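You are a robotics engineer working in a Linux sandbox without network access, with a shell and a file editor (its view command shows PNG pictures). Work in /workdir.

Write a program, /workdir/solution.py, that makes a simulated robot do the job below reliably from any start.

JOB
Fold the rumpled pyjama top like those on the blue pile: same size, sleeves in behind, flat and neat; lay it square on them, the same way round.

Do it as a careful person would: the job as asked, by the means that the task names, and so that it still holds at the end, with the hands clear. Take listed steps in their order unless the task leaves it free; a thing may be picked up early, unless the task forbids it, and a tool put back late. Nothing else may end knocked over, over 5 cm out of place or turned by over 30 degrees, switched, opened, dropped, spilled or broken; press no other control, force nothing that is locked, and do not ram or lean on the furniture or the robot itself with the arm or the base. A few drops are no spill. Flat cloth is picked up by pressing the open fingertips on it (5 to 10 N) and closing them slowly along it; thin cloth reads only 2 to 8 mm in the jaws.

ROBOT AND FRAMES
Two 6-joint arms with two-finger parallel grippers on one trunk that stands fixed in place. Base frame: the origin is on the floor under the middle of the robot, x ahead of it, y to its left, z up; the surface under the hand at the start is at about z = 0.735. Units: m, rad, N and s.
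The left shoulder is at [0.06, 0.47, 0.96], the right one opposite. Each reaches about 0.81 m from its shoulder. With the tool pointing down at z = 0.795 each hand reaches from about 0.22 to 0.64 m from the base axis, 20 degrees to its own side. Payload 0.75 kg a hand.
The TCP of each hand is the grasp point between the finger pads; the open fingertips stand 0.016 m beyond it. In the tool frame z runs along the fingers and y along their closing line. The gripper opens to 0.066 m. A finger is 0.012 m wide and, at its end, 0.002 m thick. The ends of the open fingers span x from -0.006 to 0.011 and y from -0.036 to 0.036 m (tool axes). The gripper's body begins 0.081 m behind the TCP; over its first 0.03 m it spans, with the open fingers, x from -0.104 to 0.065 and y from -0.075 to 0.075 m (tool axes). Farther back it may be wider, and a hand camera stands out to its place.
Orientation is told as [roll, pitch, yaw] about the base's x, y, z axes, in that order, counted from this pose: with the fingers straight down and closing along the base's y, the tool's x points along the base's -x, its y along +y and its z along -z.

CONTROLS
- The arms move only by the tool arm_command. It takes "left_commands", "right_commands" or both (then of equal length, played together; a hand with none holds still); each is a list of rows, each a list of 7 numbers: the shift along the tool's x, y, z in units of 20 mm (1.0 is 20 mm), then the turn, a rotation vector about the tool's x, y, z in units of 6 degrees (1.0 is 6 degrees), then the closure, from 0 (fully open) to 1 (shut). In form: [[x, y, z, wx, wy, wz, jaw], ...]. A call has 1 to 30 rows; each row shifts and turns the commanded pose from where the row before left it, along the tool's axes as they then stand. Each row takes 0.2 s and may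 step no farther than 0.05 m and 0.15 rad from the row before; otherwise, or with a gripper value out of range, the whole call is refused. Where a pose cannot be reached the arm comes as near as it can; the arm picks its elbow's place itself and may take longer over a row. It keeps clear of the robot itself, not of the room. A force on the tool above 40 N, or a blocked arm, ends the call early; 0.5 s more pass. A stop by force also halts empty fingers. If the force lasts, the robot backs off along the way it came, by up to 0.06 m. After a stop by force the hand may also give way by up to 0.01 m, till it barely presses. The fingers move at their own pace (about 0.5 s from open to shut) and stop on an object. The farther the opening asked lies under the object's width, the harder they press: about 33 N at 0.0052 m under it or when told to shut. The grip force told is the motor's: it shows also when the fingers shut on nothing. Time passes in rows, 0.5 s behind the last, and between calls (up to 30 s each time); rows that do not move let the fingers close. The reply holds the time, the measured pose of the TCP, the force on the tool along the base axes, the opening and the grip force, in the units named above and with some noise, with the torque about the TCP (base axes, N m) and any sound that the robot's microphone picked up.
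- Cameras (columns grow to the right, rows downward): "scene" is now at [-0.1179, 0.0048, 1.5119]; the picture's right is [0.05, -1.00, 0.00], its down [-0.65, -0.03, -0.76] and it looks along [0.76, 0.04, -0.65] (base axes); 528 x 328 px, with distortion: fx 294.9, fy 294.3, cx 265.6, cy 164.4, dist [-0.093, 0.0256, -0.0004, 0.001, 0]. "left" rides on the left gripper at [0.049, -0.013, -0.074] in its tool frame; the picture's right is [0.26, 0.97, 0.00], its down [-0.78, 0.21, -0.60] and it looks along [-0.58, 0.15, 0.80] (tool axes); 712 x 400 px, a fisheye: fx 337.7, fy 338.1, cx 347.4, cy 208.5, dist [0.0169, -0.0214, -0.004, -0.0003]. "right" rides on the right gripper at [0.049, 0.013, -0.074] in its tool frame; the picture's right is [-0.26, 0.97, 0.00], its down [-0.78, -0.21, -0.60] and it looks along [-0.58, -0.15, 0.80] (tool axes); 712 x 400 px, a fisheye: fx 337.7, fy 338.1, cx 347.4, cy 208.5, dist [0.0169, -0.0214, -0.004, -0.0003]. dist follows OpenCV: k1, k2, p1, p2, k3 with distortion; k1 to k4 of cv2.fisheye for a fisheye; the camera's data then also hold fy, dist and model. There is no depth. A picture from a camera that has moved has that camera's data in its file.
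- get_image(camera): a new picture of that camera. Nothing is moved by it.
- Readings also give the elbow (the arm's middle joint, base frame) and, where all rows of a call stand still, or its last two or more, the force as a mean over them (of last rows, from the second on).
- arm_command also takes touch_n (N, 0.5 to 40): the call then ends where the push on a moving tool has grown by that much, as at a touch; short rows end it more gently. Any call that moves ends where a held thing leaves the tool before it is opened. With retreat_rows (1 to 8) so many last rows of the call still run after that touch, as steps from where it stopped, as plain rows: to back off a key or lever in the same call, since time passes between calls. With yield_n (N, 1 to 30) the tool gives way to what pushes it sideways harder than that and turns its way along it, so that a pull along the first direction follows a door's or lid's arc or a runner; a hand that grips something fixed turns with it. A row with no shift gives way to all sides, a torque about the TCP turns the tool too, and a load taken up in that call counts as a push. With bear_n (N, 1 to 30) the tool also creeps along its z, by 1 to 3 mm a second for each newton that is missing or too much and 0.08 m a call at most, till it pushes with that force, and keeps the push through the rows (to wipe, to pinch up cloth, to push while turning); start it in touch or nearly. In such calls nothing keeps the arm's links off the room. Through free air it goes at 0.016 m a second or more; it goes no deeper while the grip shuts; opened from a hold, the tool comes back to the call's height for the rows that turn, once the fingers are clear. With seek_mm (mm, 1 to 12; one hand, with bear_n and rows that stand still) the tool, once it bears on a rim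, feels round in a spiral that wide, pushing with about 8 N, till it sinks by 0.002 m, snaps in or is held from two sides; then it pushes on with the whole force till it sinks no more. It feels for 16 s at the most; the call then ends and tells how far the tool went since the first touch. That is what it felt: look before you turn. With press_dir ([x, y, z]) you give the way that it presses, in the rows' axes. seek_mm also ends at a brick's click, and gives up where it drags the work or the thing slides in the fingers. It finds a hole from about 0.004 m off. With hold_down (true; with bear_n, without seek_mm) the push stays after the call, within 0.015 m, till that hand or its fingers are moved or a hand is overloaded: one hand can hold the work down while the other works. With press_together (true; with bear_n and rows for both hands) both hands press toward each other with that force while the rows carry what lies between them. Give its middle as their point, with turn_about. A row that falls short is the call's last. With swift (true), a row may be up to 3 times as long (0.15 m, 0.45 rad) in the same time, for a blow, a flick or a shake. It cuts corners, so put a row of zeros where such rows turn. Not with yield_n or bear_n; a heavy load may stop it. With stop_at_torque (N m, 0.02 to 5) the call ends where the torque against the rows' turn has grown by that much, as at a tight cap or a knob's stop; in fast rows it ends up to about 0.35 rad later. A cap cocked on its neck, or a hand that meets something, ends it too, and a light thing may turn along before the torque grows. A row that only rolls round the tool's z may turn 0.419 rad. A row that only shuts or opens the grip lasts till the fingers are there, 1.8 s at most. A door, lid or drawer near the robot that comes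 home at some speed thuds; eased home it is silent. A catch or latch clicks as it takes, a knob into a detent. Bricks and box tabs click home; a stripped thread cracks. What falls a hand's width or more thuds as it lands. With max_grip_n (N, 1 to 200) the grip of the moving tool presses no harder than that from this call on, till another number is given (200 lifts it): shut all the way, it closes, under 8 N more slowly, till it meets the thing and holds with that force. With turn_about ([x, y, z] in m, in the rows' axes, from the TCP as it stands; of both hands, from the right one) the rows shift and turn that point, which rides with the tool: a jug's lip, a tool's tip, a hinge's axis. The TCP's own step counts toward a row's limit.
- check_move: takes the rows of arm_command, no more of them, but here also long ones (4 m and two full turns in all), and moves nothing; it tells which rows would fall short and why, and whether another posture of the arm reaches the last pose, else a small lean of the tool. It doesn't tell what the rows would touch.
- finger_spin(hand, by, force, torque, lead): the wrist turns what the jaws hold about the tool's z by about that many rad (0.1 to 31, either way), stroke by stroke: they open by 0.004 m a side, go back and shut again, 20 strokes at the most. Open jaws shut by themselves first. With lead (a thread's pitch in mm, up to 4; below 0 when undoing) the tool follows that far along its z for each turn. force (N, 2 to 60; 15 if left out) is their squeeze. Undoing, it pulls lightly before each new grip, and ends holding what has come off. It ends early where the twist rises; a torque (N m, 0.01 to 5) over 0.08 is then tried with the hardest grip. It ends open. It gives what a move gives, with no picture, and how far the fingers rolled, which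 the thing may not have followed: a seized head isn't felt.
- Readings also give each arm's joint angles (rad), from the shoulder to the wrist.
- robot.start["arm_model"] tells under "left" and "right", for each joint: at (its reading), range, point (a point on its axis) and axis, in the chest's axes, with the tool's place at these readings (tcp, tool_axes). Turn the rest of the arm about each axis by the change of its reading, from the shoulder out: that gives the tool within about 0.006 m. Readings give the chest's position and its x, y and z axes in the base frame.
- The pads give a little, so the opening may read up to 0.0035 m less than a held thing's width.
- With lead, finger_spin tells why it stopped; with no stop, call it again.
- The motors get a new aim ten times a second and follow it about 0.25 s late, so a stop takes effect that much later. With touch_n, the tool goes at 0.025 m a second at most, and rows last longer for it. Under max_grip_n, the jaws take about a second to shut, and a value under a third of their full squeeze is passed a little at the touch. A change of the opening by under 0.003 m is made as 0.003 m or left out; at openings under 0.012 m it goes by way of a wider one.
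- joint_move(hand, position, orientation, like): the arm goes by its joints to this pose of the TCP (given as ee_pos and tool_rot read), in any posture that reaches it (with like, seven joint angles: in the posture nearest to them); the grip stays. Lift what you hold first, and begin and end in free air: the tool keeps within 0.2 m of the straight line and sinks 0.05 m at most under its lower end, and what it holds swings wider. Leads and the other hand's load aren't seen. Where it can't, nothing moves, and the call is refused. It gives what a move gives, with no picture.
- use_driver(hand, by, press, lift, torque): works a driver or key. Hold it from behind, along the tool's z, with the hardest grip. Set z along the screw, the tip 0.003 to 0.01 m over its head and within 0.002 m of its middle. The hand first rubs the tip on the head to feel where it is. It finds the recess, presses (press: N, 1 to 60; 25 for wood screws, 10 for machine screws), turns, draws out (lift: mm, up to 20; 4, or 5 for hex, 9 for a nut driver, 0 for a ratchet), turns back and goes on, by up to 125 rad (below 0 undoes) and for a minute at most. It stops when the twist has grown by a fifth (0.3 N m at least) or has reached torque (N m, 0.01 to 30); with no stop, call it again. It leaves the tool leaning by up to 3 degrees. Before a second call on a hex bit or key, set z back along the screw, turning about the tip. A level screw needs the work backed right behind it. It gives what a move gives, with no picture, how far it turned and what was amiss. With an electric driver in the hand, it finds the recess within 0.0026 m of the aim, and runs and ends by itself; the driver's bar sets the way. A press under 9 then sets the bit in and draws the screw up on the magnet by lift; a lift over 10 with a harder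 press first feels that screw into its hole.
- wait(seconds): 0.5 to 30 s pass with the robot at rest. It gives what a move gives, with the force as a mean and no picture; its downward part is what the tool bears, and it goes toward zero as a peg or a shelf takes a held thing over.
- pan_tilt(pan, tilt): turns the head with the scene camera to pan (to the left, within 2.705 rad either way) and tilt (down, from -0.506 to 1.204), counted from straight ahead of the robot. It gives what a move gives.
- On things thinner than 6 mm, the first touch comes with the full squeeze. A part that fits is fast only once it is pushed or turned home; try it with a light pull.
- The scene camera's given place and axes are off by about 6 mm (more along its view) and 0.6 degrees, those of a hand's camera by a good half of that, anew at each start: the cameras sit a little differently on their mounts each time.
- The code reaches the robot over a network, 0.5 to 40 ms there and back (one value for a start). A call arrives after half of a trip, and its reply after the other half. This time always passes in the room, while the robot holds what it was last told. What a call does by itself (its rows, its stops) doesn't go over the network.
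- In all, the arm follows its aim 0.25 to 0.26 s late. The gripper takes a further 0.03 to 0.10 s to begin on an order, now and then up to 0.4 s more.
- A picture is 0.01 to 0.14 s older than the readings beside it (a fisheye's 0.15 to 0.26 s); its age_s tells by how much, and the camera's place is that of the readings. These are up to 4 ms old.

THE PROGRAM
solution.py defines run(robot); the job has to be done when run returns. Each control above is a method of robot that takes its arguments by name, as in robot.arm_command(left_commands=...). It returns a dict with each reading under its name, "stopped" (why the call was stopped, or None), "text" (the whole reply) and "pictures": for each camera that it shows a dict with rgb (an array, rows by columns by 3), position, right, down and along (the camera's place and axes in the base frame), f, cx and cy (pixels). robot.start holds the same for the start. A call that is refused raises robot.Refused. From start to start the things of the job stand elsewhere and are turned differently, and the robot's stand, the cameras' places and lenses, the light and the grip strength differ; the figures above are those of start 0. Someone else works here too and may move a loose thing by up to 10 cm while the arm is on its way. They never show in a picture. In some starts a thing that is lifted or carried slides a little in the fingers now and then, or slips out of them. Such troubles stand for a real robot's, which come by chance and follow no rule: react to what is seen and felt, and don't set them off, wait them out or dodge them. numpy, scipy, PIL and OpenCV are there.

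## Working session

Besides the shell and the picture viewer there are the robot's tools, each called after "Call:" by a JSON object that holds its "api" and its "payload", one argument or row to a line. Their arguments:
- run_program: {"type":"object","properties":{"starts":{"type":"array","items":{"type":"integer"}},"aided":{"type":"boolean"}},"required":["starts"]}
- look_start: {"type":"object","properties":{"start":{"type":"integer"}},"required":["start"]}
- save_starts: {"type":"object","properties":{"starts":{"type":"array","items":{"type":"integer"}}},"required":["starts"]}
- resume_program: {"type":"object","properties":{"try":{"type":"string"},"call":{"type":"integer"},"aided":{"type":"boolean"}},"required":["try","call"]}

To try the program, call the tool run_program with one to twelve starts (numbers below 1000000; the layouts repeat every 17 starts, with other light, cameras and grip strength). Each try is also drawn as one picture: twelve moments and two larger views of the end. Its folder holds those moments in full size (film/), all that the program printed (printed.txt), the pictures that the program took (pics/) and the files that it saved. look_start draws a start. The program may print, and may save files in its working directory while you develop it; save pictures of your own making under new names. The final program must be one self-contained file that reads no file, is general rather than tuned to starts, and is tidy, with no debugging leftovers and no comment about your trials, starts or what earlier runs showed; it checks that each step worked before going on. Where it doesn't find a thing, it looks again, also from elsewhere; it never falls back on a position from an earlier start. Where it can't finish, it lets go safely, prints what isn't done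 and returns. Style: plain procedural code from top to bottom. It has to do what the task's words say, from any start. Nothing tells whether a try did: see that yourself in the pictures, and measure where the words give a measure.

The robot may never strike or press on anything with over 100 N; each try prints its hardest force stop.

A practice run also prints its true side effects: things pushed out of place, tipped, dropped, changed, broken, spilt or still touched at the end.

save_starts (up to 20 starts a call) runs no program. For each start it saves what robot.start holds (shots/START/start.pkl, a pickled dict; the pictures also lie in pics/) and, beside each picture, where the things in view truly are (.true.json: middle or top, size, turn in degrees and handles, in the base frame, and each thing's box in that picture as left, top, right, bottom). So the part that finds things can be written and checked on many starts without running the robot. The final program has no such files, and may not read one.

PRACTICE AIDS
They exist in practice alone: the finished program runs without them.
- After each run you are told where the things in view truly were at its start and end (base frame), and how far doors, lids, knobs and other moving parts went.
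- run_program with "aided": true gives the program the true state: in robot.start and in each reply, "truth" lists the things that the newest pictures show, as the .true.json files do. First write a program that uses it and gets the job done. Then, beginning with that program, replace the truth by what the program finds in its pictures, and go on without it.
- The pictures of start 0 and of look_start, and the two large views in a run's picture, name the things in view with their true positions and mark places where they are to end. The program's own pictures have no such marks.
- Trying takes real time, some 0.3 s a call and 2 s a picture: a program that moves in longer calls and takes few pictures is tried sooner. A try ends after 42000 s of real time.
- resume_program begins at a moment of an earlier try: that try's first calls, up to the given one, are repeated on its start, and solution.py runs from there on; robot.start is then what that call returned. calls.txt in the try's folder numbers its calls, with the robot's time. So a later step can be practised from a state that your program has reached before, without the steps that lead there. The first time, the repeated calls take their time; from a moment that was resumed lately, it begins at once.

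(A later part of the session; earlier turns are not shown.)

```bash
cd /workdir/dev; cat xr.py xc.py x7.py x8.py hooks.py tst.py lg.sh sm.sh look.py zoom.py all.py fake.py sim2.py; ls ../runs; ls ../runs/021_start10; cat ../runs/021_start10/calls.txt | tail -50
```

```text
def resume(robot, src=None, jaws=(0.0, 0.0)):
    state.clear()
    try:
        state.update(_pickle.load(open(f'/workdir/runs/{src}/state.pkl', 'rb')))
    except Exception as e:
        print('no state', e)
        state.update(cast={}, edge=0.25)
    state.update(robot=robot, reading=robot.start, aim={}, jaw=dict(zip(HANDS, jaws)))
    state.pop('head', None)
    for hand in HANDS:
        aim_as_measured(hand)
    if not state['cast']:
        for c in ('scene',) + HANDS: learn_table_colour(picture(c))
def corners():
    table_picture()
    return np.array(state['truth']['own_corners'])[:, :2]
def away(hands=HANDS):
    follow({h: (place(h) + 0.1 * UP, angles_of(h)) for h in hands}, {h: (np.array([0.36, SIDE[h] * 0.36, 1.02]), tilted(0.2), 0.0) for h in hands})
def carry(goals, height):
    """fingertips to the spots at that height, keeping the tool's yaw"""
    leg = {}
    for h, spot in goals.items():
        closing = heading(tool_axes(h, *state['aim'][h])[:, 1])
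        ang = pinch_angles(h, spot, closing, angles_of(h)[2])
        if ang is None: ang = angles_of(h)
        leg[h] = (over(h, spot, ang, height), ang)
    return leg


TRACE = ['pick_heap', 'lowest_from_hand', 'take_lowest', 'sleeve_hand', 'hand_offset', 'pinch', 'find_packet', 'print_centre']
def note_view(hands=()):
    picture('scene')
    for h in hands: picture(h)
def tell(fit):
    note('fit', f"{fit['score']:.2f}", fit['nape'], round(np.degrees(fit['angle'])), fit['scale'], {f'{k[0][:3]}{k[1]}': round(float(v), 1) for k, v in sorted(fit['shows'].items())}, 'lane', np.array(state['lane']), 'mount', state['mount'])
def true_pile():
    follow({'left': (place('left') + 0.1 * UP, angles_of('left'))}, {'left': parked('left')})
    table_picture()
    t = state['true_pile'][0]
    return np.array(t['centre'][:2]), np.radians(t['yaw'] + 90)
def press_drag(spot, yaw, shift, turn, force):
    top = PILE_TOP - TABLE_Z
    pose = lambda s, h, y: tip_pose('left', s, h, y, 0.0, y)
    follow({'left': (*pose(spot, top + 0.1, yaw), 0.0)}, {'left': pose(spot, top + 0.015, yaw)})
    n = int(max(np.linalg.norm(shift) / 0.015, abs(turn) / 0.06)) + 1
    path = [(*pose(spot, top + 0.015, yaw), 0.0)] * 6 + [(*pose(spot + shift * k / n, top + 0.015, yaw + turn * k / n), 0.0) for k in range(1, n + 1)]
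    play({'left': path}, bear_n=force, press_dir=[float(v) for v in -measured('left')[1][2]])
    picture('scene'); picture('left')
    aim_as_measured('left')
def push(spot, course, way, turn, pitch):
    pose = lambda s, h, y: tip_pose('left', s, h, y if np.cos(y - arm_heading('left', s)) > -0.3 else y - np.pi * np.sign(y), pitch, y if pitch > 0 else arm_heading('left', s))
    start = spot - 0.03 * direction(course)
    follow({'left': (*pose(start, 0.14, course), 0.0)}, {'left': pose(start, 0.02, course)}, rest=1)
    settle({'left': pose(start, 0.012, course)[0]})
    picture('left')
    off = place('left') - pose(start, 0.012, course)[0]
    legs = [pose(spot, 0.012, course)]
    p = spot
    for k in range(1, 5):
        p = p + way / 4 * direction(course + turn * (k - 0.5) / 4)
        legs.append(pose(p, 0.012, course + turn * k / 4))
    follow(*[{'left': (q + off, a)} for q, a in legs], step=0.02)
    picture('scene'); picture('left')
    follow({'left': (place('left') - at(0.02 * direction(course + turn), 0), angles_of('left'))})
def run(robot):
    begin(robot)
    follow({h: parked(h) for h in HANDS})
    c, a = true_pile()
    if c[0] < 0.525:
        press_drag(c, a, np.array([-0.06, -0.06]), 0.0, 4.0); c, a = true_pile()
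        press_drag(c, a, np.zeros(2), 0.45, 4.0); c, a = true_pile()
        push(c - 0.0945 * direction(a + np.pi / 2), a + np.pi / 2, 0.06, 0.0, 0.15); c, a = true_pile()
    elif c[0] < 0.55:
        press_drag(c, a, np.array([-0.1, -0.05]), -0.4, 8.0); c, a = true_pile()
        push(c - 0.1145 * direction(a), a, 0.12, 0.4, 0.4); c, a = true_pile()
    else:
        push(c + 0.1145 * direction(a), a + np.pi, 0.12, -0.3, 0.0); c, a = true_pile()
        press_drag(c - 0.06 * direction(a + np.pi / 2), a, np.array([-0.03, -0.06]), 0.0, 4.0); c, a = true_pile()
def widths(view, fit):
    note('widths', np.array([way_out(view['mask'], on_top(fit, (0, b)), fit['angle'] + np.pi / 2) + way_out(view['mask'], on_top(fit, (0, b)), fit['angle'] - np.pi / 2) for b in (-0.05, -0.13, -0.21, -0.3, -0.39)]))
def run(robot):
    resume(robot, '014_start10'); state.pop('pile')
    view = survey()
    fit = fit_top(view['mask'], (1,), -np.pi / 2); tell(fit)
    side = 1 if on_top(fit, (0.1, 0))[0] > fit['nape'][0] else -1
    fit = fit_top(view['mask'], (-side,), -np.pi / 2); tell(fit)
    turn_over(view, fit, side)
    view = survey()
    fit = fit_top(view['mask'], (-1,), -np.pi / 2); tell(fit); widths(view, fit)
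    fold_side(view, fit, 1)
    view = survey()
    fit = fit_top(view['mask'], (1, -1), fit['angle']); tell(fit); widths(view, fit)
    fold_hem_over(view, fit)
    view = survey(TABLE_Z + 0.008)
    find_packet(view['mask'], fit['angle'])


# ======== dev hooks
import time as _time, pickle as _pickle
_LOG = open('log.txt', 'w')
_T0 = _time.time()
np.set_printoptions(precision=3, suppress=True, linewidth=220)
def note(*a):
    print(f"{state['reading']['t']:6.1f} {_time.time()-_T0:5.0f}", *a, file=_LOG, flush=True)
def _short(v):
    if isinstance(v, np.ndarray): return str(v) if v.size < 10 else f'<{v.shape}>'
    if isinstance(v, dict): return '<pic>' if 'rgb' in v else '{' + ', '.join(f'{k}:{_short(x)}' for k, x in v.items()) + '}'
    if isinstance(v, (list, tuple)): return '(' + ', '.join(_short(x) for x in v[:8]) + ')'
    if isinstance(v, (float, np.floating)): return f'{v:.3f}'
    return str(v)
def _trace(name):
    f = globals()[name]
    def g(*a, **k):
        r = f(*a, **k)
        note('<', name, _short(a)[:150], '->', _short(r)[:400])
        return r
    globals()[name] = g
class _Spy:
    def __init__(self, robot): self.robot, self.start, self.Refused, self.n = robot, robot.start, robot.Refused, 0
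    def __getattr__(self, name):
        def call(**k):
            r = getattr(self.robot, name)(**k); self.n += 1
            if name == 'get_image':
                T = [t for t in r.get('truth', []) if 'rumpled py' in t['name']]
                if T: state['truth'] = T[0]
                P = [t for t in r.get('truth', []) if t['name'].startswith('folded py')]
                if P: state['true_pile'] = P
                import glob, os
                last = sorted(glob.glob('pics/*' + k['camera'] + '.png'))[-1:]
                note(f'  #{self.n} pic', [os.path.basename(x)[:-4] for x in last], *([T[0].get('own_corners'), T[0].get('neck'), T[0].get('lies_open')] if T else []), *(['pile'] + [(*t['centre'], t['yaw'] + 90) for t in P] if k['camera'] == 'scene' else []))
            elif name == 'arm_command':
                s = ''
                for h in HANDS:
                    if h + '_commands' in k:
                        p = np.array(r[h + '_ee_pos'])
                        s += f" {h[0]}{p} e{np.round((p - state['aim'][h][0]) * 1000)} F{np.round(r[h + '_contact_force'])} w{r[h + '_width'] * 1000:.1f} q4={r[h + '_joint angles'][4]:.1f}"
                extra = [l for l in r['text'].split('\n') if not l.startswith(('left_', 'right_', 'chest', 'head', 't:', 'left joints', 'right joints', 'stops so'))]
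                state['reading'] = r
                note(f'  #{self.n}', len(next(v for q, v in k.items() if 'commands' in q)), s, *(['!!'] + extra if extra else []))
            return r
        return call
_run = run
def run(robot):
    for n in TRACE: _trace(n)
    try:
        _run(_Spy(robot))
    except Exception:
        import traceback
        note(traceback.format_exc()); print('EXC', traceback.format_exc().splitlines()[-1][:150])
    finally:
        _pickle.dump({k: v for k, v in state.items() if k != 'robot'}, open('state.pkl', 'wb'))
import sys, json, glob, pickle, numpy as np, cv2
from PIL import Image
np.set_printoptions(precision=3, suppress=True, linewidth=200)
for _f in sorted(glob.glob('/workdir/dev/p[0-9]_*.py')): exec(compile(open(_f).read(), _f, 'exec'))
def load(f):
    pic = {k: (np.array(v) if isinstance(v, list) else v) for k, v in json.load(open(f[:-4] + '.json')).items()}
    pic['rgb'] = np.array(Image.open(f).convert('RGB'))
    pic['camera'] = f[:-4].split('_')[-1]; pic['given'] = dict(pic)
    return pic
def setup(start):
    st = pickle.load(open(f'/workdir/shots/{start}/start.pkl', 'rb'))
    state.update(cast={}, mount=np.zeros(6), sightings=[])
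    P = {}
    for c, p in st['pictures'].items():
        P[c] = dict(p, camera=c); learn_table_colour(P[c])
    return P
def sheet(ims, cols, name='a'):
    h, w = max(i.shape[0] for i in ims), max(i.shape[1] for i in ims)
    W = np.zeros((h * ((len(ims) + cols - 1) // cols), w * cols, 3), np.uint8)
    for k, i in enumerate(ims): W[h * (k // cols):h * (k // cols) + i.shape[0], w * (k % cols):w * (k % cols) + i.shape[1]] = i
    Image.fromarray(W).save(f'/workdir/pics/{name}.png'); print(W.shape)
def outline(img, m, col=(255, 0, 0)):
    img = np.ascontiguousarray(img).astype(np.uint8)
    cv2.drawContours(img, cv2.findContours(m.astype(np.uint8), cv2.RETR_LIST, cv2.CHAIN_APPROX_NONE)[0], -1, col, 1)
    return img
import re, os
def pics_of(run):
    """[(name, truth 5x3 or None)] from a run's log"""
    out = []
    for l in open(run + '/log.txt'):
        m = re.search(r"pic \['(\w+)'\](.*)", l)
        if m:
            nums = [float(x) for x in re.findall(r'-?\d+\.?\d*', m.group(2))]
            out.append((m.group(1), np.array(nums[:15]).reshape(5, 3) if len(nums) >= 15 else None))
    return out
def setup_run(run):
    state.update(cast={}, mount=np.zeros(6), sightings=[])
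    for c in ('scene', 'left', 'right'): learn_table_colour(load(f'{run}/pics/000_{c}.png'))
COL = [(255,0,0),(255,128,0),(0,255,0),(255,255,0),(255,0,255)]
def marked(pic, T, gain=1.0):
    im = np.clip(pic['rgb'] * gain, 0, 255).astype(np.uint8).copy()
    if T is not None:
        for k, q in enumerate(project(pic, T)): cv2.circle(im, tuple(int(v) for v in q), 2 if pic['camera'] == 'scene' else 5, COL[k], -1)
    return im
def top_view(pic, T=None, z=0.74, x=(0.2, 0.8), y=(-0.4, 0.3), cell=0.00125):
    g = np.stack(np.meshgrid(np.arange(x[1], x[0], -cell), np.arange(y[1], y[0], -cell), [z], indexing='ij'), -1)[:, :, 0]
    im = sample(pic, pic['rgb'], g); im = np.clip(im * min(2.2, 200 / np.percentile(im, 85)), 0, 255).astype(np.uint8)
    if T is not None:
        for k, q in enumerate(T): cv2.circle(im, (int((y[1] - q[1]) / cell), int((x[1] - q[0]) / cell)), 3, COL[k], -1)
    return im
def map_image(pic, z=0.738, points=None):
    im = sample(pic, pic['rgb'], map_points(z) if points is None else points)
    return np.clip(im * min(2.5, 200 / np.percentile(im, 88)), 0, 255).astype(np.uint8)
def cellxy(p): return np.round((np.asarray(p)[..., ::-1] - MAP_XY[0, 0, ::-1]) / CELL).astype(np.int32)
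def draw_fit(im, fit, folded=(), col=(255, 0, 0)):
    cv2.polylines(im, [cellxy(on_top(fit, [(s * a, b) for s in (1, -1) for (a, b), _ in half_shape(s, folded)[::s]]))], True, col, 1)
def upright(im, text=''):
    im = np.ascontiguousarray(im[::-1, ::-1][50:, 130:520])
    for k, t in enumerate(text.split('\n')): cv2.putText(im, t, (3, 13 + 14 * k), 0, 0.42, (0, 0, 0))
    return im
def shows(fit): return f"{fit['score']:.2f} s{fit['scale'].round(2)}\n" + '\n'.join(' '.join(f"{n[:3]}{fit['shows'].get((n, s), 0):.1f}" for n in ('neck', 'shoulder', 'sleeve', 'side', 'hem')) for s in (1, -1))

def view_of(run, name, z=0.738):
    state.update(pickle.load(open(run + '/state.pkl', 'rb')))
    pic = remounted(load(f'{run}/pics/{name}.png'), state['mount'])
    mask, blue = cloth_map(pic, z); hidden = pile_shadow(pic, state['pile'], z, 0.012)
    mask = largest(ndimage.binary_opening(mask & ~hidden, np.ones((3, 3))))
    return dict(pic=pic, mask=mask, print=print_map(mask, blue), hidden=hidden, z=z)
#!/bin/bash
# lg.sh RUN START [from] [to] : compact log
sed -n "${3:-1},${4:-999}p" /workdir/runs/$(printf %03d $1)_start$2/log.txt | sed 's/\[ */[/g; s/ *\]/]/g; s/  */ /g; s/\.\]/]/g' | cut -c1-${W:-200}
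#!/bin/bash
# sm.sh RUN START : step summary
./lg.sh $1 $2 | grep -E "$3!!|fit |side |note|Trace|Error|<  *(take_lowest|sleeve_hand|pick_heap|hand_offset|pinch|find_packet)" | sed -E 's/\{pic:[^}]*\}//; s/< pinch.*->/pinch/; s/< hand_offset \((.).*, (\[[^]]*\])\)/off \1 \2/; s/\x27//g' | cut -c1-${W:-170}
# look.py RUN START n,n,n : scene pictures as top-view-ish crops (fixed window), hand pictures upright
exec(open('/workdir/dev/tst.py').read())
run = f'/workdir/runs/{int(sys.argv[1]):03d}_start{sys.argv[2]}'
Z = int(os.environ.get('Z', 520)); C = eval(os.environ.get('C', '(0.42,-0.03)')); half = int(os.environ.get('H', 105)); ims = []
T = dict(pics_of(run))
for n in sys.argv[3].split(','):
    f = glob.glob(f'{run}/pics/{int(n):03d}_*.png')[0]; k = os.path.basename(f)[:-4]
    p = load(f); im = np.clip(p['rgb'] * min(2.2, 205 / np.percentile(p['rgb'], 85)), 0, 255).astype(np.uint8)
    if 'scene' in k:
        hv = int(half * 0.62); c = project(p, np.array([*C, 0.76])); x0, y0 = int(np.clip(c[0] - half, 0, 528 - 2 * half)), int(np.clip(c[1] - hv, 0, 328 - 2 * hv))
        s = Z / (2 * half); im = cv2.resize(im[y0:y0 + 2 * hv, x0:x0 + 2 * half], None, fx=s, fy=s, interpolation=cv2.INTER_CUBIC)
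        if T.get(k) is not None:
            for i, q in enumerate(project(p, T[k])): cv2.circle(im, (int((q[0] - x0 + .5) * s), int((q[1] - y0 + .5) * s)), 3, COL[i], -1)
    else: im = cv2.resize(np.ascontiguousarray(im[::-1, ::-1]), (Z, Z * 400 // 712), interpolation=cv2.INTER_AREA)
    cv2.putText(im, k, (3, 14), 0, 0.5, (255, 0, 0)); ims.append(im)
sheet(ims, int(os.environ.get('COLS', 3)))
# zoom.py RUN START names(comma) [half] : scene crops around the garment
exec(open('/workdir/dev/tst.py').read())
run = f'/workdir/runs/{int(sys.argv[1]):03d}_start{sys.argv[2]}'
half = int(sys.argv[4]) if len(sys.argv) > 4 else 65
ims = []; Z = int(os.environ.get("Z", 400))
for k, T in pics_of(run):
    if str(int(k.split('_')[0])) not in sys.argv[3].split(','): continue
    p = load(f'{run}/pics/{k}.png'); im = np.clip(p['rgb'] * min(2.2, 205 / np.percentile(p['rgb'], 85)), 0, 255).astype(np.uint8)
    if 'scene' in k:
        c = project(p, T.mean(axis=0)); x0, y0 = int(np.clip(c[0] - half, 0, 528 - 2 * half)), int(np.clip(c[1] - half, 0, 328 - 2 * half))
        s = Z / (2 * half); im = cv2.resize(im[y0:y0 + 2 * half, x0:x0 + 2 * half], (Z, Z), interpolation=cv2.INTER_CUBIC)
        for i, q in enumerate(project(p, T)): cv2.circle(im, (int((q[0] - x0 + .5) * s), int((q[1] - y0 + .5) * s)), 4, COL[i], -1)
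    else: im = cv2.resize(np.ascontiguousarray(im[::-1, ::-1]), (Z, Z * 400 // 712), interpolation=cv2.INTER_AREA)
    cv2.putText(im, k, (3, 14), 0, 0.5, (255, 0, 0)); ims.append(im)
sheet(ims, int(os.environ.get("COLS", 3)))
# all.py RUN START [first] [last] [cams] : the run's pictures (scene cropped) in one sheet
exec(open('/workdir/dev/tst.py').read())
run = f'/workdir/runs/{int(sys.argv[1]):03d}_start{sys.argv[2]}'
a, b = (int(sys.argv[3]) if len(sys.argv) > 3 else 0), (int(sys.argv[4]) if len(sys.argv) > 4 else 9999)
cams = sys.argv[5].split(',') if len(sys.argv) > 5 else ['scene']
sc = float(os.environ.get('S', 1)); ims = []
for k, T in pics_of(run):
    if not (a <= int(k.split('_')[0]) <= b and any(c in k for c in cams)): continue
    p = load(f'{run}/pics/{k}.png'); im = marked(p, T, min(2.0, 190 / np.percentile(p['rgb'], 85)))
    if 'scene' in k:
        im = im[20:320, 110:440] if p['along'][2] > -0.6 else cv2.resize(im[20:270, 130:420], (330, 284), interpolation=cv2.INTER_CUBIC)
    else: im = cv2.resize(im[::-1, ::-1][:, 120:600], (330, 275), interpolation=cv2.INTER_AREA)
    im = cv2.resize(np.ascontiguousarray(im), None, fx=sc, fy=sc, interpolation=cv2.INTER_CUBIC)
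    cv2.putText(im, k, (3, 14), 0, 0.45, (255, 0, 0)); ims.append(im)
sheet(ims, int(os.environ.get('COLS', int(5 / sc))))
"""Kinematic stand-in for the robot: checks rows, reach and timing offline."""
import pickle, numpy as np
from scipy.spatial.transform import Rotation
DOWN = np.diag([-1.0, 1.0, -1.0])
class Fake:
    class Refused(Exception): pass
    def __init__(s, start=0):
        s.start = pickle.load(open(f'/workdir/shots/{start}/start.pkl', 'rb'))
        s.r = dict(s.start); s.t = 0
        s.P = {h: (np.array(s.start[h + '_ee_pos']), Rotation.from_euler('xyz', s.start[h + '_tool_rot']).as_matrix() @ DOWN) for h in ('left', 'right')}
        s.trace = []
    def arm_command(s, **k):
        for h in s.P:
            rows = k.get(h + '_commands')
            if not rows: continue
            assert len(rows) <= 30
            p, R = s.P[h]
            for r in rows:
                d, w = np.array(r[:3]) * 0.02, np.array(r[3:6]) * np.radians(6)
                f = 3 if k.get('swift') else 1
                assert np.linalg.norm(d) <= 0.05 * f and np.linalg.norm(w) <= 0.15 * f and 0 <= r[6] <= 1, (d, w, r)
                p = p + R @ d; R = R @ Rotation.from_rotvec(w).as_matrix()
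                sh = np.array([0.06, 0.47 if h == 'left' else -0.47, 0.96])
                assert np.linalg.norm(p - 0.2 * R[:, 2] - sh) < 0.595
                w = p - 0.2 * R[:, 2] - sh; d = np.linalg.norm(w); el = np.arcsin(w[2] / d); al = np.arccos(d / 0.606)
                u = w[:2] / np.linalg.norm(w[:2])
                elbow = sh + 0.306 * np.append(u * np.cos(el + al), np.sin(el + al))
                fore = (w + sh - elbow) / np.linalg.norm(w + sh - elbow)
                n = np.array([-u[1], u[0], 0]); dn = np.cross(n, fore); t = R[:, 2]
                q4 = np.arctan2(t @ np.cross(fore, dn), t @ dn); n2 = Rotation.from_rotvec(q4 * fore).apply(n)
                q6 = np.arctan2(np.cross(n2, R[:, 1]) @ t, n2 @ R[:, 1])
                box = np.array([[x, y, z] for x in (-0.115, 0.065) for y in (-0.075, 0.075) for z in (-0.081, -0.13)]) @ R.T + p
                s.trace.append(dict(h=h, t=round(s.t, 1), p=p, elbow=abs(elbow[1]), q5=np.arccos(fore @ t), q4=abs(q4), q6=abs(q6), low=box[:, 2].min() - 0.735, wall=box[:, 1].max(), d=d, q2=el + al))
            s.P[h] = p, R; n = len(rows)
            s.r[h + '_ee_pos'] = list(p); s.r[h + '_tool_rot'] = list(Rotation.from_matrix(R @ DOWN).as_euler('xyz'))
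            s.r[h + '_width'] = max(0.003, 0.066 * (1 - rows[-1][6]))
        s.t += 0.2 * n + 0.5
        s.r.update(t=s.t, stopped=None, text='')
        return dict(s.r)
    def pan_tilt(s, **k): s.t += 1; return dict(s.r)
    def get_image(s, camera): return dict(s.r, pictures=s.start['pictures'])
    def report(s, label=''):
        out = []
        for k, f in (('elbow', max), ('q5', min), ('q4', max), ('q6', max), ('low', min), ('wall', max), ('q2', max)):
            if s.trace:
                r = f(s.trace, key=lambda r: r[k]); out.append(f"{k}={r[k]:.3f}{r['h'][0]}@{r['t']}")
        print(label.ljust(26), 't', round(s.t, 1), *out); s.trace = []
exec(open('/workdir/dev/tst.py').read()); exec(open('/workdir/dev/fake.py').read())
def note_view(*a):
    state['truth'] = dict(neck=[0, next(NECK), 0])
import itertools
NECK = itertools.cycle([0.0, 0.1])
def note(*a):
    if VERB: print('   ', *a)
def hand_offset(*a, **k): return np.zeros(2)
def add_sighting(*a): pass
def poly(fit, folded):
    im = np.zeros(MAP_XY.shape[:2], np.uint8)
    cv2.fillPoly(im, [cellxy(on_top(fit, [(s * a, b) for s in (1, -1) for (a, b), _ in half_shape(s, folded)[::s]]))], 1); return im > 0
def mk(nape, angle, hem=1, folded=()):
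    fit = dict(nape=np.array(nape), angle=np.radians(angle), scale=np.ones(2), shows={('hem', 1): hem, ('hem', -1): hem})
    return dict(mask=poly(fit, folded), pic=None, z=0.738), fit
def park(): follow({h: parked(h) for h in HANDS})
_pg = plan_grip
def plan_grip(*a, **k):
    g = _pg(*a, **k)
    if VERB: print('   grip', a[0], a[1], None if g is None else (round(np.degrees(g['yaw'])), g['lean'], round(np.degrees(heading(g['out'])))), 'closing', round(np.degrees(a[2])))
    return g
VERB = len(sys.argv) > 1
for edge, y in ((0.25, -0.21), (0.25, -0.25), (0.30, -0.24)):
    R = Fake(); begin(R); state.update(edge=edge, lane=(-0.3, 0.25)); park(); R.trace = []
    print('==', edge, y)
    view, fit = mk((edge + 0.04 + 0.095, y), -90, folded=(-1,))
    r = fold_side(view, fit, 1); park(); R.report(f'side {r}')
    view, fit = mk((edge + 0.04 + 0.095, y), -90, folded=(-1, 1))
    NECK = itertools.cycle([0.0, 0.1])
    r = fold_hem_over(view, fit); park(); R.report(f'hem {r}')
002_start1
003_start0
004_start0
005_start0
006_start0
007_start0
008_start0
009_start0
009_start1
009_start2
009_start3
009_start4
009_start5
010_start0
010_start1
010_start10
010_start11
010_start2
010_start3
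010_start4
010_start5
010_start6
010_start7
010_start8
010_start9
011_start0
011_start2
011_start4
011_start5
011_start6
011_start7
012_start5
013_start5
014_start0
014_start10
014_start13
014_start2
014_start5
014_start7
015_start10
016_start10
017_start10
018_start10
019_start10
020_start1
020_start14
020_start9
021_start10
calls.txt
film
film.png
log.txt
pics
printed.txt
solution.py
state.pkl
39 62.7 s arm_command
40 65.5 s arm_command
41 70.3 s arm_command
42 70.3 s get_image
43 74.2 s arm_command
44 75.5 s arm_command
45 76.6 s arm_command
46 80.5 s arm_command
47 81.3 s arm_command
48 82.3 s pan_tilt
49 82.3 s get_image
50 87.3 s arm_command
51 87.3 s get_image
52 87.4 s get_image
53 88.5 s arm_command
54 91.0 s arm_command
55 94.1 s arm_command
56 94.2 s get_image
57 98.3 s arm_command
58 100.2 s arm_command
59 101.3 s arm_command
60 105.2 s arm_command
61 105.2 s get_image
62 109.9 s arm_command
63 109.9 s get_image
64 110.0 s get_image
65 111.0 s arm_command
66 113.5 s arm_command
67 113.5 s get_image
68 113.5 s get_image
69 113.5 s get_image
70 116.5 s arm_command
71 117.3 s arm_command
72 117.3 s get_image
73 117.3 s get_image
74 117.3 s get_image
75 118.7 s arm_command
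76 120.5 s arm_command
77 123.8 s arm_command
78 123.8 s get_image
79 128.9 s arm_command
80 128.9 s get_image
81 129.0 s get_image
82 130.0 s arm_command
83 130.8 s arm_command
84 133.3 s arm_command
85 135.2 s arm_command
86 136.4 s arm_command
87 140.2 s arm_command
88 140.2 s get_image
```

View /workdir/start0/pics/000_scene.png

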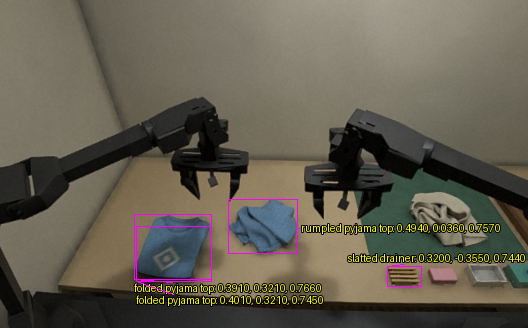

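```bash
cd /workdir/dev; cat x6.py; ./lg.sh 19 10 | cut -c1-190 | head -60; ls ../runs/019_start10/pics ../runs/021_start10/pics
```

```text
def run(robot):
    resume(robot, '017_start10')
    view = survey(TABLE_Z + 0.008)
    pile = state['pile']
    packet = find_packet(view['mask'], pile['angle'])
    spot = print_centre(view['pic'], packet['centre'] - 0.05 * direction(packet['angle']), TABLE_Z + 0.015)
    goal = print_centre(view['pic'], pile['centre'] - 0.05 * direction(pile['angle']), PILE_TOP)
    way = goal - spot; pull = unit(way)
    centre = MAP_XY[view['mask']].mean(axis=0)
    out = direction(packet['angle'] + np.pi / 2)
    pull0 = unit(pull + out)
    edge = centre + pull0 * max(t for t in np.arange(0, 0.2, 0.002) if lookup(view["mask"], [centre + t * pull0])[0] > 0.5)
    note('centre', centre, 'edge', edge, 'way', way)
    grip = plan_grip('left', edge - 0.008 * out, heading(out), 0.3)
    grip.update(roll=-0.25 * out, hover=0.022)
    pinch({'left': grip}, view, 0.055, {'left': -out})
    note_view(['left'])
    D = np.linalg.norm(way)
    def at_way(s, h, roll=0.5):
        return {'left': grip_pose('left', dict(grip, roll=-roll * out), h, s * pull)}
    inside = [s for s in np.arange(0, D, 0.005) if np.all(np.abs(box_coordinates(pile['centre'], pile['angle'], grip['spot'] + s * pull)) < PILE_SIZE / 2)]
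    s0 = inside[0]; note('s0', s0, D)
    follow(at_way(0.01, 0.035, 0.3), at_way(s0 - 0.08, 0.05, 0.3), step=0.025); note_view()
    follow(at_way(s0 - 0.02, 0.085), at_way(s0 + 0.03, 0.075), step=0.025); note_view(['left'])
    follow(at_way(s0 + 0.09, 0.06), step=0.025); note_view()
    follow(at_way(D + 0.015, 0.054), step=0.025); note_view(['left'])
    set_jaws(['left'], closure(0.03))
    follow({'left': (place('left') + at(0.04 * out, 0.02), angles_of('left'))}, {'left': (place('left') + at(0.04 * out, 0.12), angles_of('left'))}, step=0.03)
    survey()
 151.0 3 #1 1 l[0.239 0.502 1.034] e[-1. 2. 4] F[-5. -1. -8] w64.4 q4=0.0 r[0.24 -0.501 1.03] e[0. -1. -0] F[2. -2. -8] w66.0 q4=-0.0
 152.0 3 #3 pic ['129_scene'] [[0.436, 0.126, 0.737], [0.502, -0.047, 0.742], [0.522, 0.018, 0.736], [0.456, 0.103, 0.736]] [0.519, 0.095, 0.737] 0.35
 152.0 4 < find_packet (<(380, 581)>, 0.524) -> {centre:[0.436 0.017], angle:0.489, size:[0.233 0.238], fill:0.890}
 152.0 4 < print_centre (<pic>, [0.392 -0.006], 0.750) -> [0.398 0.012]
 152.0 4 < print_centre (<pic>, [0.425 0.307], 0.777) -> [0.426 0.283]
 152.0 4 centre [0.437 0.027] edge [0.413 0.149] way [0.029 0.271]
 155.5 6 #4 12 l[0.424 0.148 0.801] e[6. 1. 6] F[3. -2. 6] w55.4 q4=0.1
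 155.5 7 #5 pic ['131_left'] [[0.436, 0.126, 0.737], [0.502, -0.047, 0.742], [0.522, 0.018, 0.736], [0.456, 0.103, 0.736]] [0.519, 0.095, 0.737] 0.35
 155.5 7 < hand_offset (left, {pic:<pic>, mask:<(380, 581)>, print:<(380, 581)>, hidden:<(380, 581)>, z:0.743}, [0.417 0.142]) -> [-0.004 0.013]
 156.5 10 #6 2 l[0.414 0.159 0.776] e[7. 1. 9] F[2. -3. 5] w55.4 q4=0.2
 159.4 41 #7 12 l[0.429 0.137 0.756] e[9. 2. -11] F[-10. 10. 12] w8.6 q4=0.2
 159.4 41 < pinch ({left:{spot:[0.429 0.132], yaw:0.489, pitch:0.000, roll:[0.117 -0.221], hover:0.022}}, {pic:<pic>, mask:<(380, 581)>, print:<(380, 581)>, hidden:<(3 -> True
 159.4 41 #8 pic ['134_scene'] [[0.442, 0.127, 0.736], [0.504, -0.043, 0.742], [0.521, 0.025, 0.736], [0.459, 0.106, 0.736]] [0.522, 0.102, 0.737] 0.34
 159.4 42 #9 pic ['135_left'] [[0.442, 0.127, 0.736], [0.504, -0.043, 0.742], [0.521, 0.025, 0.736], [0.459, 0.106, 0.736]] [0.522, 0.102, 0.737] 0.34
 159.4 42 s0 0.075 0.2722204220757996
 160.5 56 #10 3 l[0.425 0.145 0.776] e[-3. 13. -24] F[-2. 2. -8] w8.0 q4=0.2
 160.5 56 #11 pic ['137_scene'] [[0.44, 0.137, 0.743], [0.504, -0.043, 0.742], [0.522, 0.024, 0.736], [0.459, 0.117, 0.739]] [0.522, 0.105, 0.737] 0.35
 162.3 76 #12 6 l[0.441 0.245 0.811] e[2. 0. -13] F[11. -6. -8] w8.0 q4=0.7
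 162.3 76 #13 pic ['139_scene'] [[0.459, 0.23, 0.78], [0.501, 0.03, 0.742], [0.527, 0.097, 0.736], [0.476, 0.218, 0.767]] [0.536, 0.2, 0.756] 0.36
 162.3 77 #14 pic ['140_left'] [[0.459, 0.23, 0.78], [0.501, 0.03, 0.742], [0.527, 0.097, 0.736], [0.476, 0.218, 0.767]] [0.536, 0.201, 0.756] 0.36
 163.5 92 #15 3 l[0.448 0.304 0.801] e[3. 0. -8] F[10. -4. -5] w8.0 q4=0.9
 163.5 93 #16 pic ['142_scene'] [[0.464, 0.285, 0.778], [0.507, 0.079, 0.742], [0.532, 0.147, 0.736], [0.486, 0.27, 0.778]] [0.544, 0.255, 0.764] 0.36
 165.0 114 #17 5 l[0.459 0.423 0.803] e[1. -3. -0] F[-9. -2. 2] w8.0 q4=0.9
 165.0 115 #18 pic ['144_scene'] [[0.473, 0.403, 0.778], [0.503, 0.193, 0.742], [0.529, 0.261, 0.736], [0.494, 0.387, 0.778]] [0.553, 0.364, 0.779] 0.37
 165.0 115 #19 pic ['145_left'] [[0.473, 0.403, 0.778], [0.503, 0.193, 0.742], [0.529, 0.261, 0.736], [0.494, 0.387, 0.778]] [0.553, 0.364, 0.779] 0.37
 166.4 128 #20 1 l[0.459 0.423 0.803] e[1. -2. -0] F[-2. -0. -1] w30.0 q4=0.8
 168.1 139 #21 6 l[0.437 0.46 0.911] e[-2. -1. -12] F[-0. -1. -8] w30.0 q4=0.6
 169.9 140 #22 6 l[0.243 0.499 1.027] e[3. -1. -3] F[8. 2. 4] w65.8 q4=0.0 r[0.24 -0.501 1.03] e[0. -1. 0] F[3. -1. -7] w66.0 q4=-0.0
 169.9 141 #23 pic ['149_scene'] [[0.472, 0.398, 0.78], [0.503, 0.193, 0.742], [0.529, 0.261, 0.736], [0.493, 0.383, 0.778]] [0.554, 0.362, 0.778] 0.37
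../runs/019_start10/pics:
129_scene.json
129_scene.png
131_left.json
131_left.png
134_scene.json
134_scene.png
135_left.json
135_left.png
137_scene.json
137_scene.png
139_scene.json
139_scene.png
140_left.json
140_left.png
142_scene.json
142_scene.png
144_scene.json
144_scene.png
145_left.json
145_left.png
149_scene.json
149_scene.png

../runs/021_start10/pics:
063_scene.json
063_scene.png
066_right.json
066_right.png
067_left.json
067_left.png
072_scene.json
072_scene.png
078_scene.json
078_scene.png
080_right.json
080_right.png
081_left.json
081_left.png
085_scene.json
085_scene.png
086_left.json
086_left.png
087_right.json
087_right.png
090_scene.json
090_scene.png
091_left.json
091_left.png
092_right.json
092_right.png
097_scene.json
097_scene.png
099_left.json
099_left.png
100_right.json
100_right.png
109_scene.json
109_scene.png
```

View /workdir/runs/019_start10/film.png

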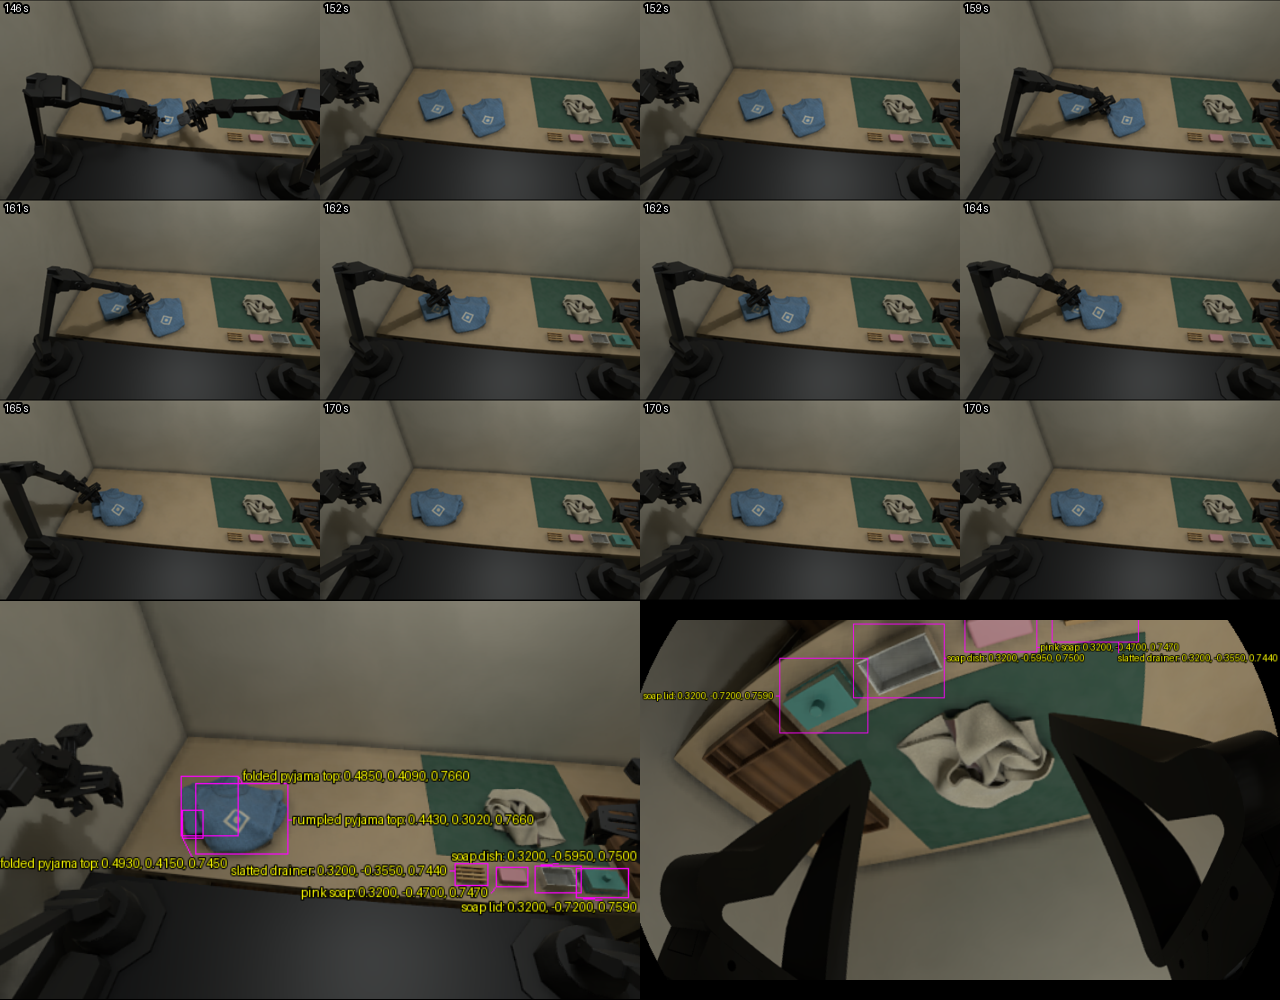

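```bash
cd /workdir/dev; ./lg.sh 21 10 | cut -c1-175 | grep -v hand_offset | sed -n 14,50p; Z=520 python3 look.py 21 10 78,85,86,87,90,91,92,97,109
```

```text
 100.2 71 #12 1 l[0.292 0.14 0.765] e[7. -3. -3] F[1. -2. 1] w46.2 q4=-0.7 r[0.295 -0.225 0.77] e[11. 1. 2] F[1. -1. 3] w45.8 q4=-0.9
 101.3 73 #13 3 l[0.269 0.145 0.849] e[4. 2. -19] F[-0. 1. -8] w46.2 q4=-0.5 r[0.267 -0.233 0.857] e[2. -7. -11] F[0. -0. -7] w45.8 q4=-0.5
 105.2 75 #14 14 l[0.24 0.497 1.021] e[-0. -3. -9] F[1. 1. -6] w66.0 q4=-0.0 r[0.242 -0.501 1.024] e[2. -1. -6] F[1. 2. -8] w63.7 q4=-0.0
 105.2 75 #15 pic ['078_scene'] [[0.327, 0.164, 0.742], [0.531, 0.162, 0.737], [0.604, -0.174, 0.741], [0.432, -0.176, 0.743]] [0.373, -0.259, 0.737] 0.76 pile (0.478, 0.344, 
 105.2 76 fit 0.87 [0.385 -0.254] -91 [1.019 0.984] {'hem-1': 1.0, 'hem1': 1.0, 'nec-1': 0.9, 'nec1': 0.9, 'sho-1': 1.0, 'sho1': 1.0, 'sid-1': 1.0, 'sid1': 1.0, 'sle1': 0.5} l
 105.2 76 widths [0.266 0.304 0.252 0.254 0.258]
 105.2 76 radius {'right': np.float64(0.07523051508007944), 'left': np.float64(0.05148107071757074)} {'right': {'spot': array([0.573, -0.144]), 'yaw': np.float64(1.55345696890
 109.9 78 #16 17 l[0.551 0.141 0.797] e[4. 2. 1] F[3. -3. 4] w34.0 q4=0.3 r[0.58 -0.15 0.798] e[7. -4. 2] F[5. 2. 4] w33.7 q4=0.2
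 109.9 78 #17 pic ['080_right'] [[0.327, 0.164, 0.742], [0.531, 0.162, 0.737], [0.604, -0.174, 0.741], [0.432, -0.176, 0.743]] [0.373, -0.259, 0.737] 0.76
 109.9 79 #18 pic ['081_left'] [[0.327, 0.164, 0.742], [0.531, 0.162, 0.737], [0.604, -0.174, 0.741], [0.432, -0.176, 0.743]] [0.373, -0.259, 0.737] 0.76
 111.0 80 #19 2 l[0.547 0.14 0.77] e[5. 3. 0] F[6. -2. 4] w34.0 q4=0.3 r[0.568 -0.149 0.768] e[7. -5. -1] F[8. 3. 3] w33.7 q4=0.3
 113.5 91 #20 9 l[0.534 0.139 0.753] e[9. 1. -16] F[21. -10. 8] w1.9 q4=0.3 r[0.558 -0.147 0.756] e[14. -4. -13] F[21. 9. 9] w1.8 q4=0.3
 113.5 91 < pinch ({right:{spot:[0.558 -0.145], yaw:1.553, lean:[0.005 0.28], out:[1. -0.017], one_sided:True}, left:{spot:[0.532 0.137], yaw:-1.588, lean:[-0.125 -> True
 113.5 92 #21 pic ['085_scene'] [[0.345, 0.171, 0.742], [0.54, 0.158, 0.739], [0.589, -0.158, 0.752], [0.439, -0.172, 0.743]] [0.379, -0.255, 0.737] 0.74 pile (0.478, 0.344, 0
 113.5 92 #22 pic ['086_left'] [[0.345, 0.171, 0.742], [0.54, 0.158, 0.739], [0.589, -0.158, 0.752], [0.439, -0.172, 0.743]] [0.379, -0.255, 0.737] 0.74
 113.5 93 #23 pic ['087_right'] [[0.345, 0.171, 0.742], [0.54, 0.158, 0.739], [0.589, -0.158, 0.752], [0.439, -0.172, 0.743]] [0.379, -0.255, 0.737] 0.74
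 116.5 109 #24 11 l[0.425 0.137 0.769] e[5. 1. 5] F[3. -3. 5] w1.7 q4=-1.1 r[0.405 -0.142 0.763] e[6. -2. -1] F[2. 3. 4] w1.9 q4=-1.1
 117.3 115 #25 1 l[0.422 0.137 0.764] e[6. 2. 4] F[2. -3. 5] w1.7 q4=-1.1 r[0.399 -0.14 0.762] e[7. -3. -3] F[2. 0. 2] w1.9 q4=-1.2
 117.3 115 #26 pic ['090_scene'] [[0.341, 0.171, 0.742], [0.433, 0.163, 0.75], [0.418, -0.115, 0.757], [0.439, -0.172, 0.741]] [0.379, -0.255, 0.737] 0.55 pile (0.478, 0.344, 
 117.3 116 #27 pic ['091_left'] [[0.341, 0.171, 0.742], [0.433, 0.163, 0.75], [0.418, -0.115, 0.757], [0.439, -0.172, 0.741]] [0.379, -0.255, 0.737] 0.55
 117.3 117 #28 pic ['092_right'] [[0.341, 0.171, 0.742], [0.433, 0.163, 0.75], [0.418, -0.115, 0.757], [0.439, -0.172, 0.741]] [0.379, -0.255, 0.737] 0.55
 118.7 125 #29 1 l[0.422 0.137 0.763] e[6. 2. 4] F[-1. 2. 1] w21.7 q4=-1.1 r[0.399 -0.141 0.761] e[7. -3. -3] F[1. 1. 3] w21.8 q4=-1.2
 120.5 132 #30 5 l[0.391 0.14 0.882] e[-2. 4. -20] F[-0. 1. -7] w21.7 q4=-0.7 r[0.369 -0.146 0.887] e[-0. -9. -21] F[-1. -2. -8] w21.9 q4=-0.8
 123.8 133 #31 14 l[0.239 0.498 1.023] e[-1. -2. -7] F[3. 0. -8] w64.1 q4=-0.0 r[0.24 -0.5 1.021] e[1. -0. -9] F[3. 1. -8] w65.9 q4=-0.0
 123.8 134 #32 pic ['097_scene'] [[0.341, 0.172, 0.742], [0.435, 0.162, 0.75], [0.418, -0.117, 0.756], [0.435, -0.174, 0.742]] [0.375, -0.256, 0.737] 0.55 pile (0.478, 0.344, 
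 123.8 135 fit 0.92 [0.388 -0.251] -92 [1.018 0.993] {'hem-1': 1.0, 'hem1': 1.0, 'nec-1': 0.9, 'nec1': 0.8, 'sho-1': 1.0, 'sho1': 1.0, 'sid-1': 1.0, 'sid1': 1.0} lane [-0.272 
 123.8 135 widths [0.202 0.198 0.19 0.192 0.192]
 123.8 135 grips {'left': {'spot': array([0.473, 0.16]), 'yaw': np.float64(-0.03770533267392928), 'lean': array([-0.009, -0.25]), 'out': array([0.038, 0.999]), 'one_sided': Tr
 128.9 137 #33 19 l[0.478 0.164 0.798] e[2. 0. 2] F[3. -3. 4] w44.2 q4=0.3 r[0.303 0.147 0.779] e[4. -8. -15] F[-4. -16. 5] w45.6 q4=-0.8
 128.9 138 #34 pic ['099_left'] [[0.341, 0.172, 0.742], [0.435, 0.162, 0.75], [0.418, -0.117, 0.756], [0.435, -0.174, 0.742]] [0.375, -0.256, 0.737] 0.55
 128.9 139 #35 pic ['100_right'] [[0.341, 0.172, 0.742], [0.435, 0.162, 0.75], [0.418, -0.117, 0.756], [0.435, -0.174, 0.742]] [0.375, -0.256, 0.737] 0.55
 130.0 139 #36 2 l[0.475 0.172 0.773] e[2. 0. 5] F[5. -2. 5] w44.2 q4=0.3 r[0.302 0.147 0.775] e[15. -5. -8] F[6. 12. 3] w45.6 q4=-0.8
 130.8 140 #37 1 l[0.475 0.172 0.773] e[2. -0. 5] F[4. -1. 5] w44.2 q4=0.3 r[0.302 0.145 0.772] e[25. -4. -11] F[5. 10. 2] w45.6 q4=-0.8 !! right hand out of reach, approached
 133.3 151 #38 10 l[0.469 0.155 0.753] e[-6. 5. -20] F[-12. 9. 8] w2.1 q4=0.3 r[0.313 0.14 0.752] e[-7. 7. -20] F[2. 12. 1] w0.0 q4=-0.8
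 133.3 151 < pinch ({left:{spot:[0.466 0.151], yaw:-0.038, lean:[-0.009 -0.25], out:[0.038 0.999], one_sided:True}, right:{spot:[0.321 0.143], yaw:0.922, lean:[0.61 0. -> Fals
 135.2 163 #39 1 l[0.47 0.151 0.758] e[-5. 1. 13] F[-7. 2. 5] w45.1 q4=0.3 r[0.319 0.139 0.757] e[-0. 7. 13] F[-1. -8. 7] w45.5 q4=-0.8
 136.4 169 #40 3 l[0.463 0.156 0.844] e[-12. 6. -22] F[-2. 1. -7] w45.8 q4=0.2 r[0.312 0.132 0.845] e[-7. 0. -18] F[0. -4. -7] w46.4 q4=-0.7
(966, 1560, 3)
```

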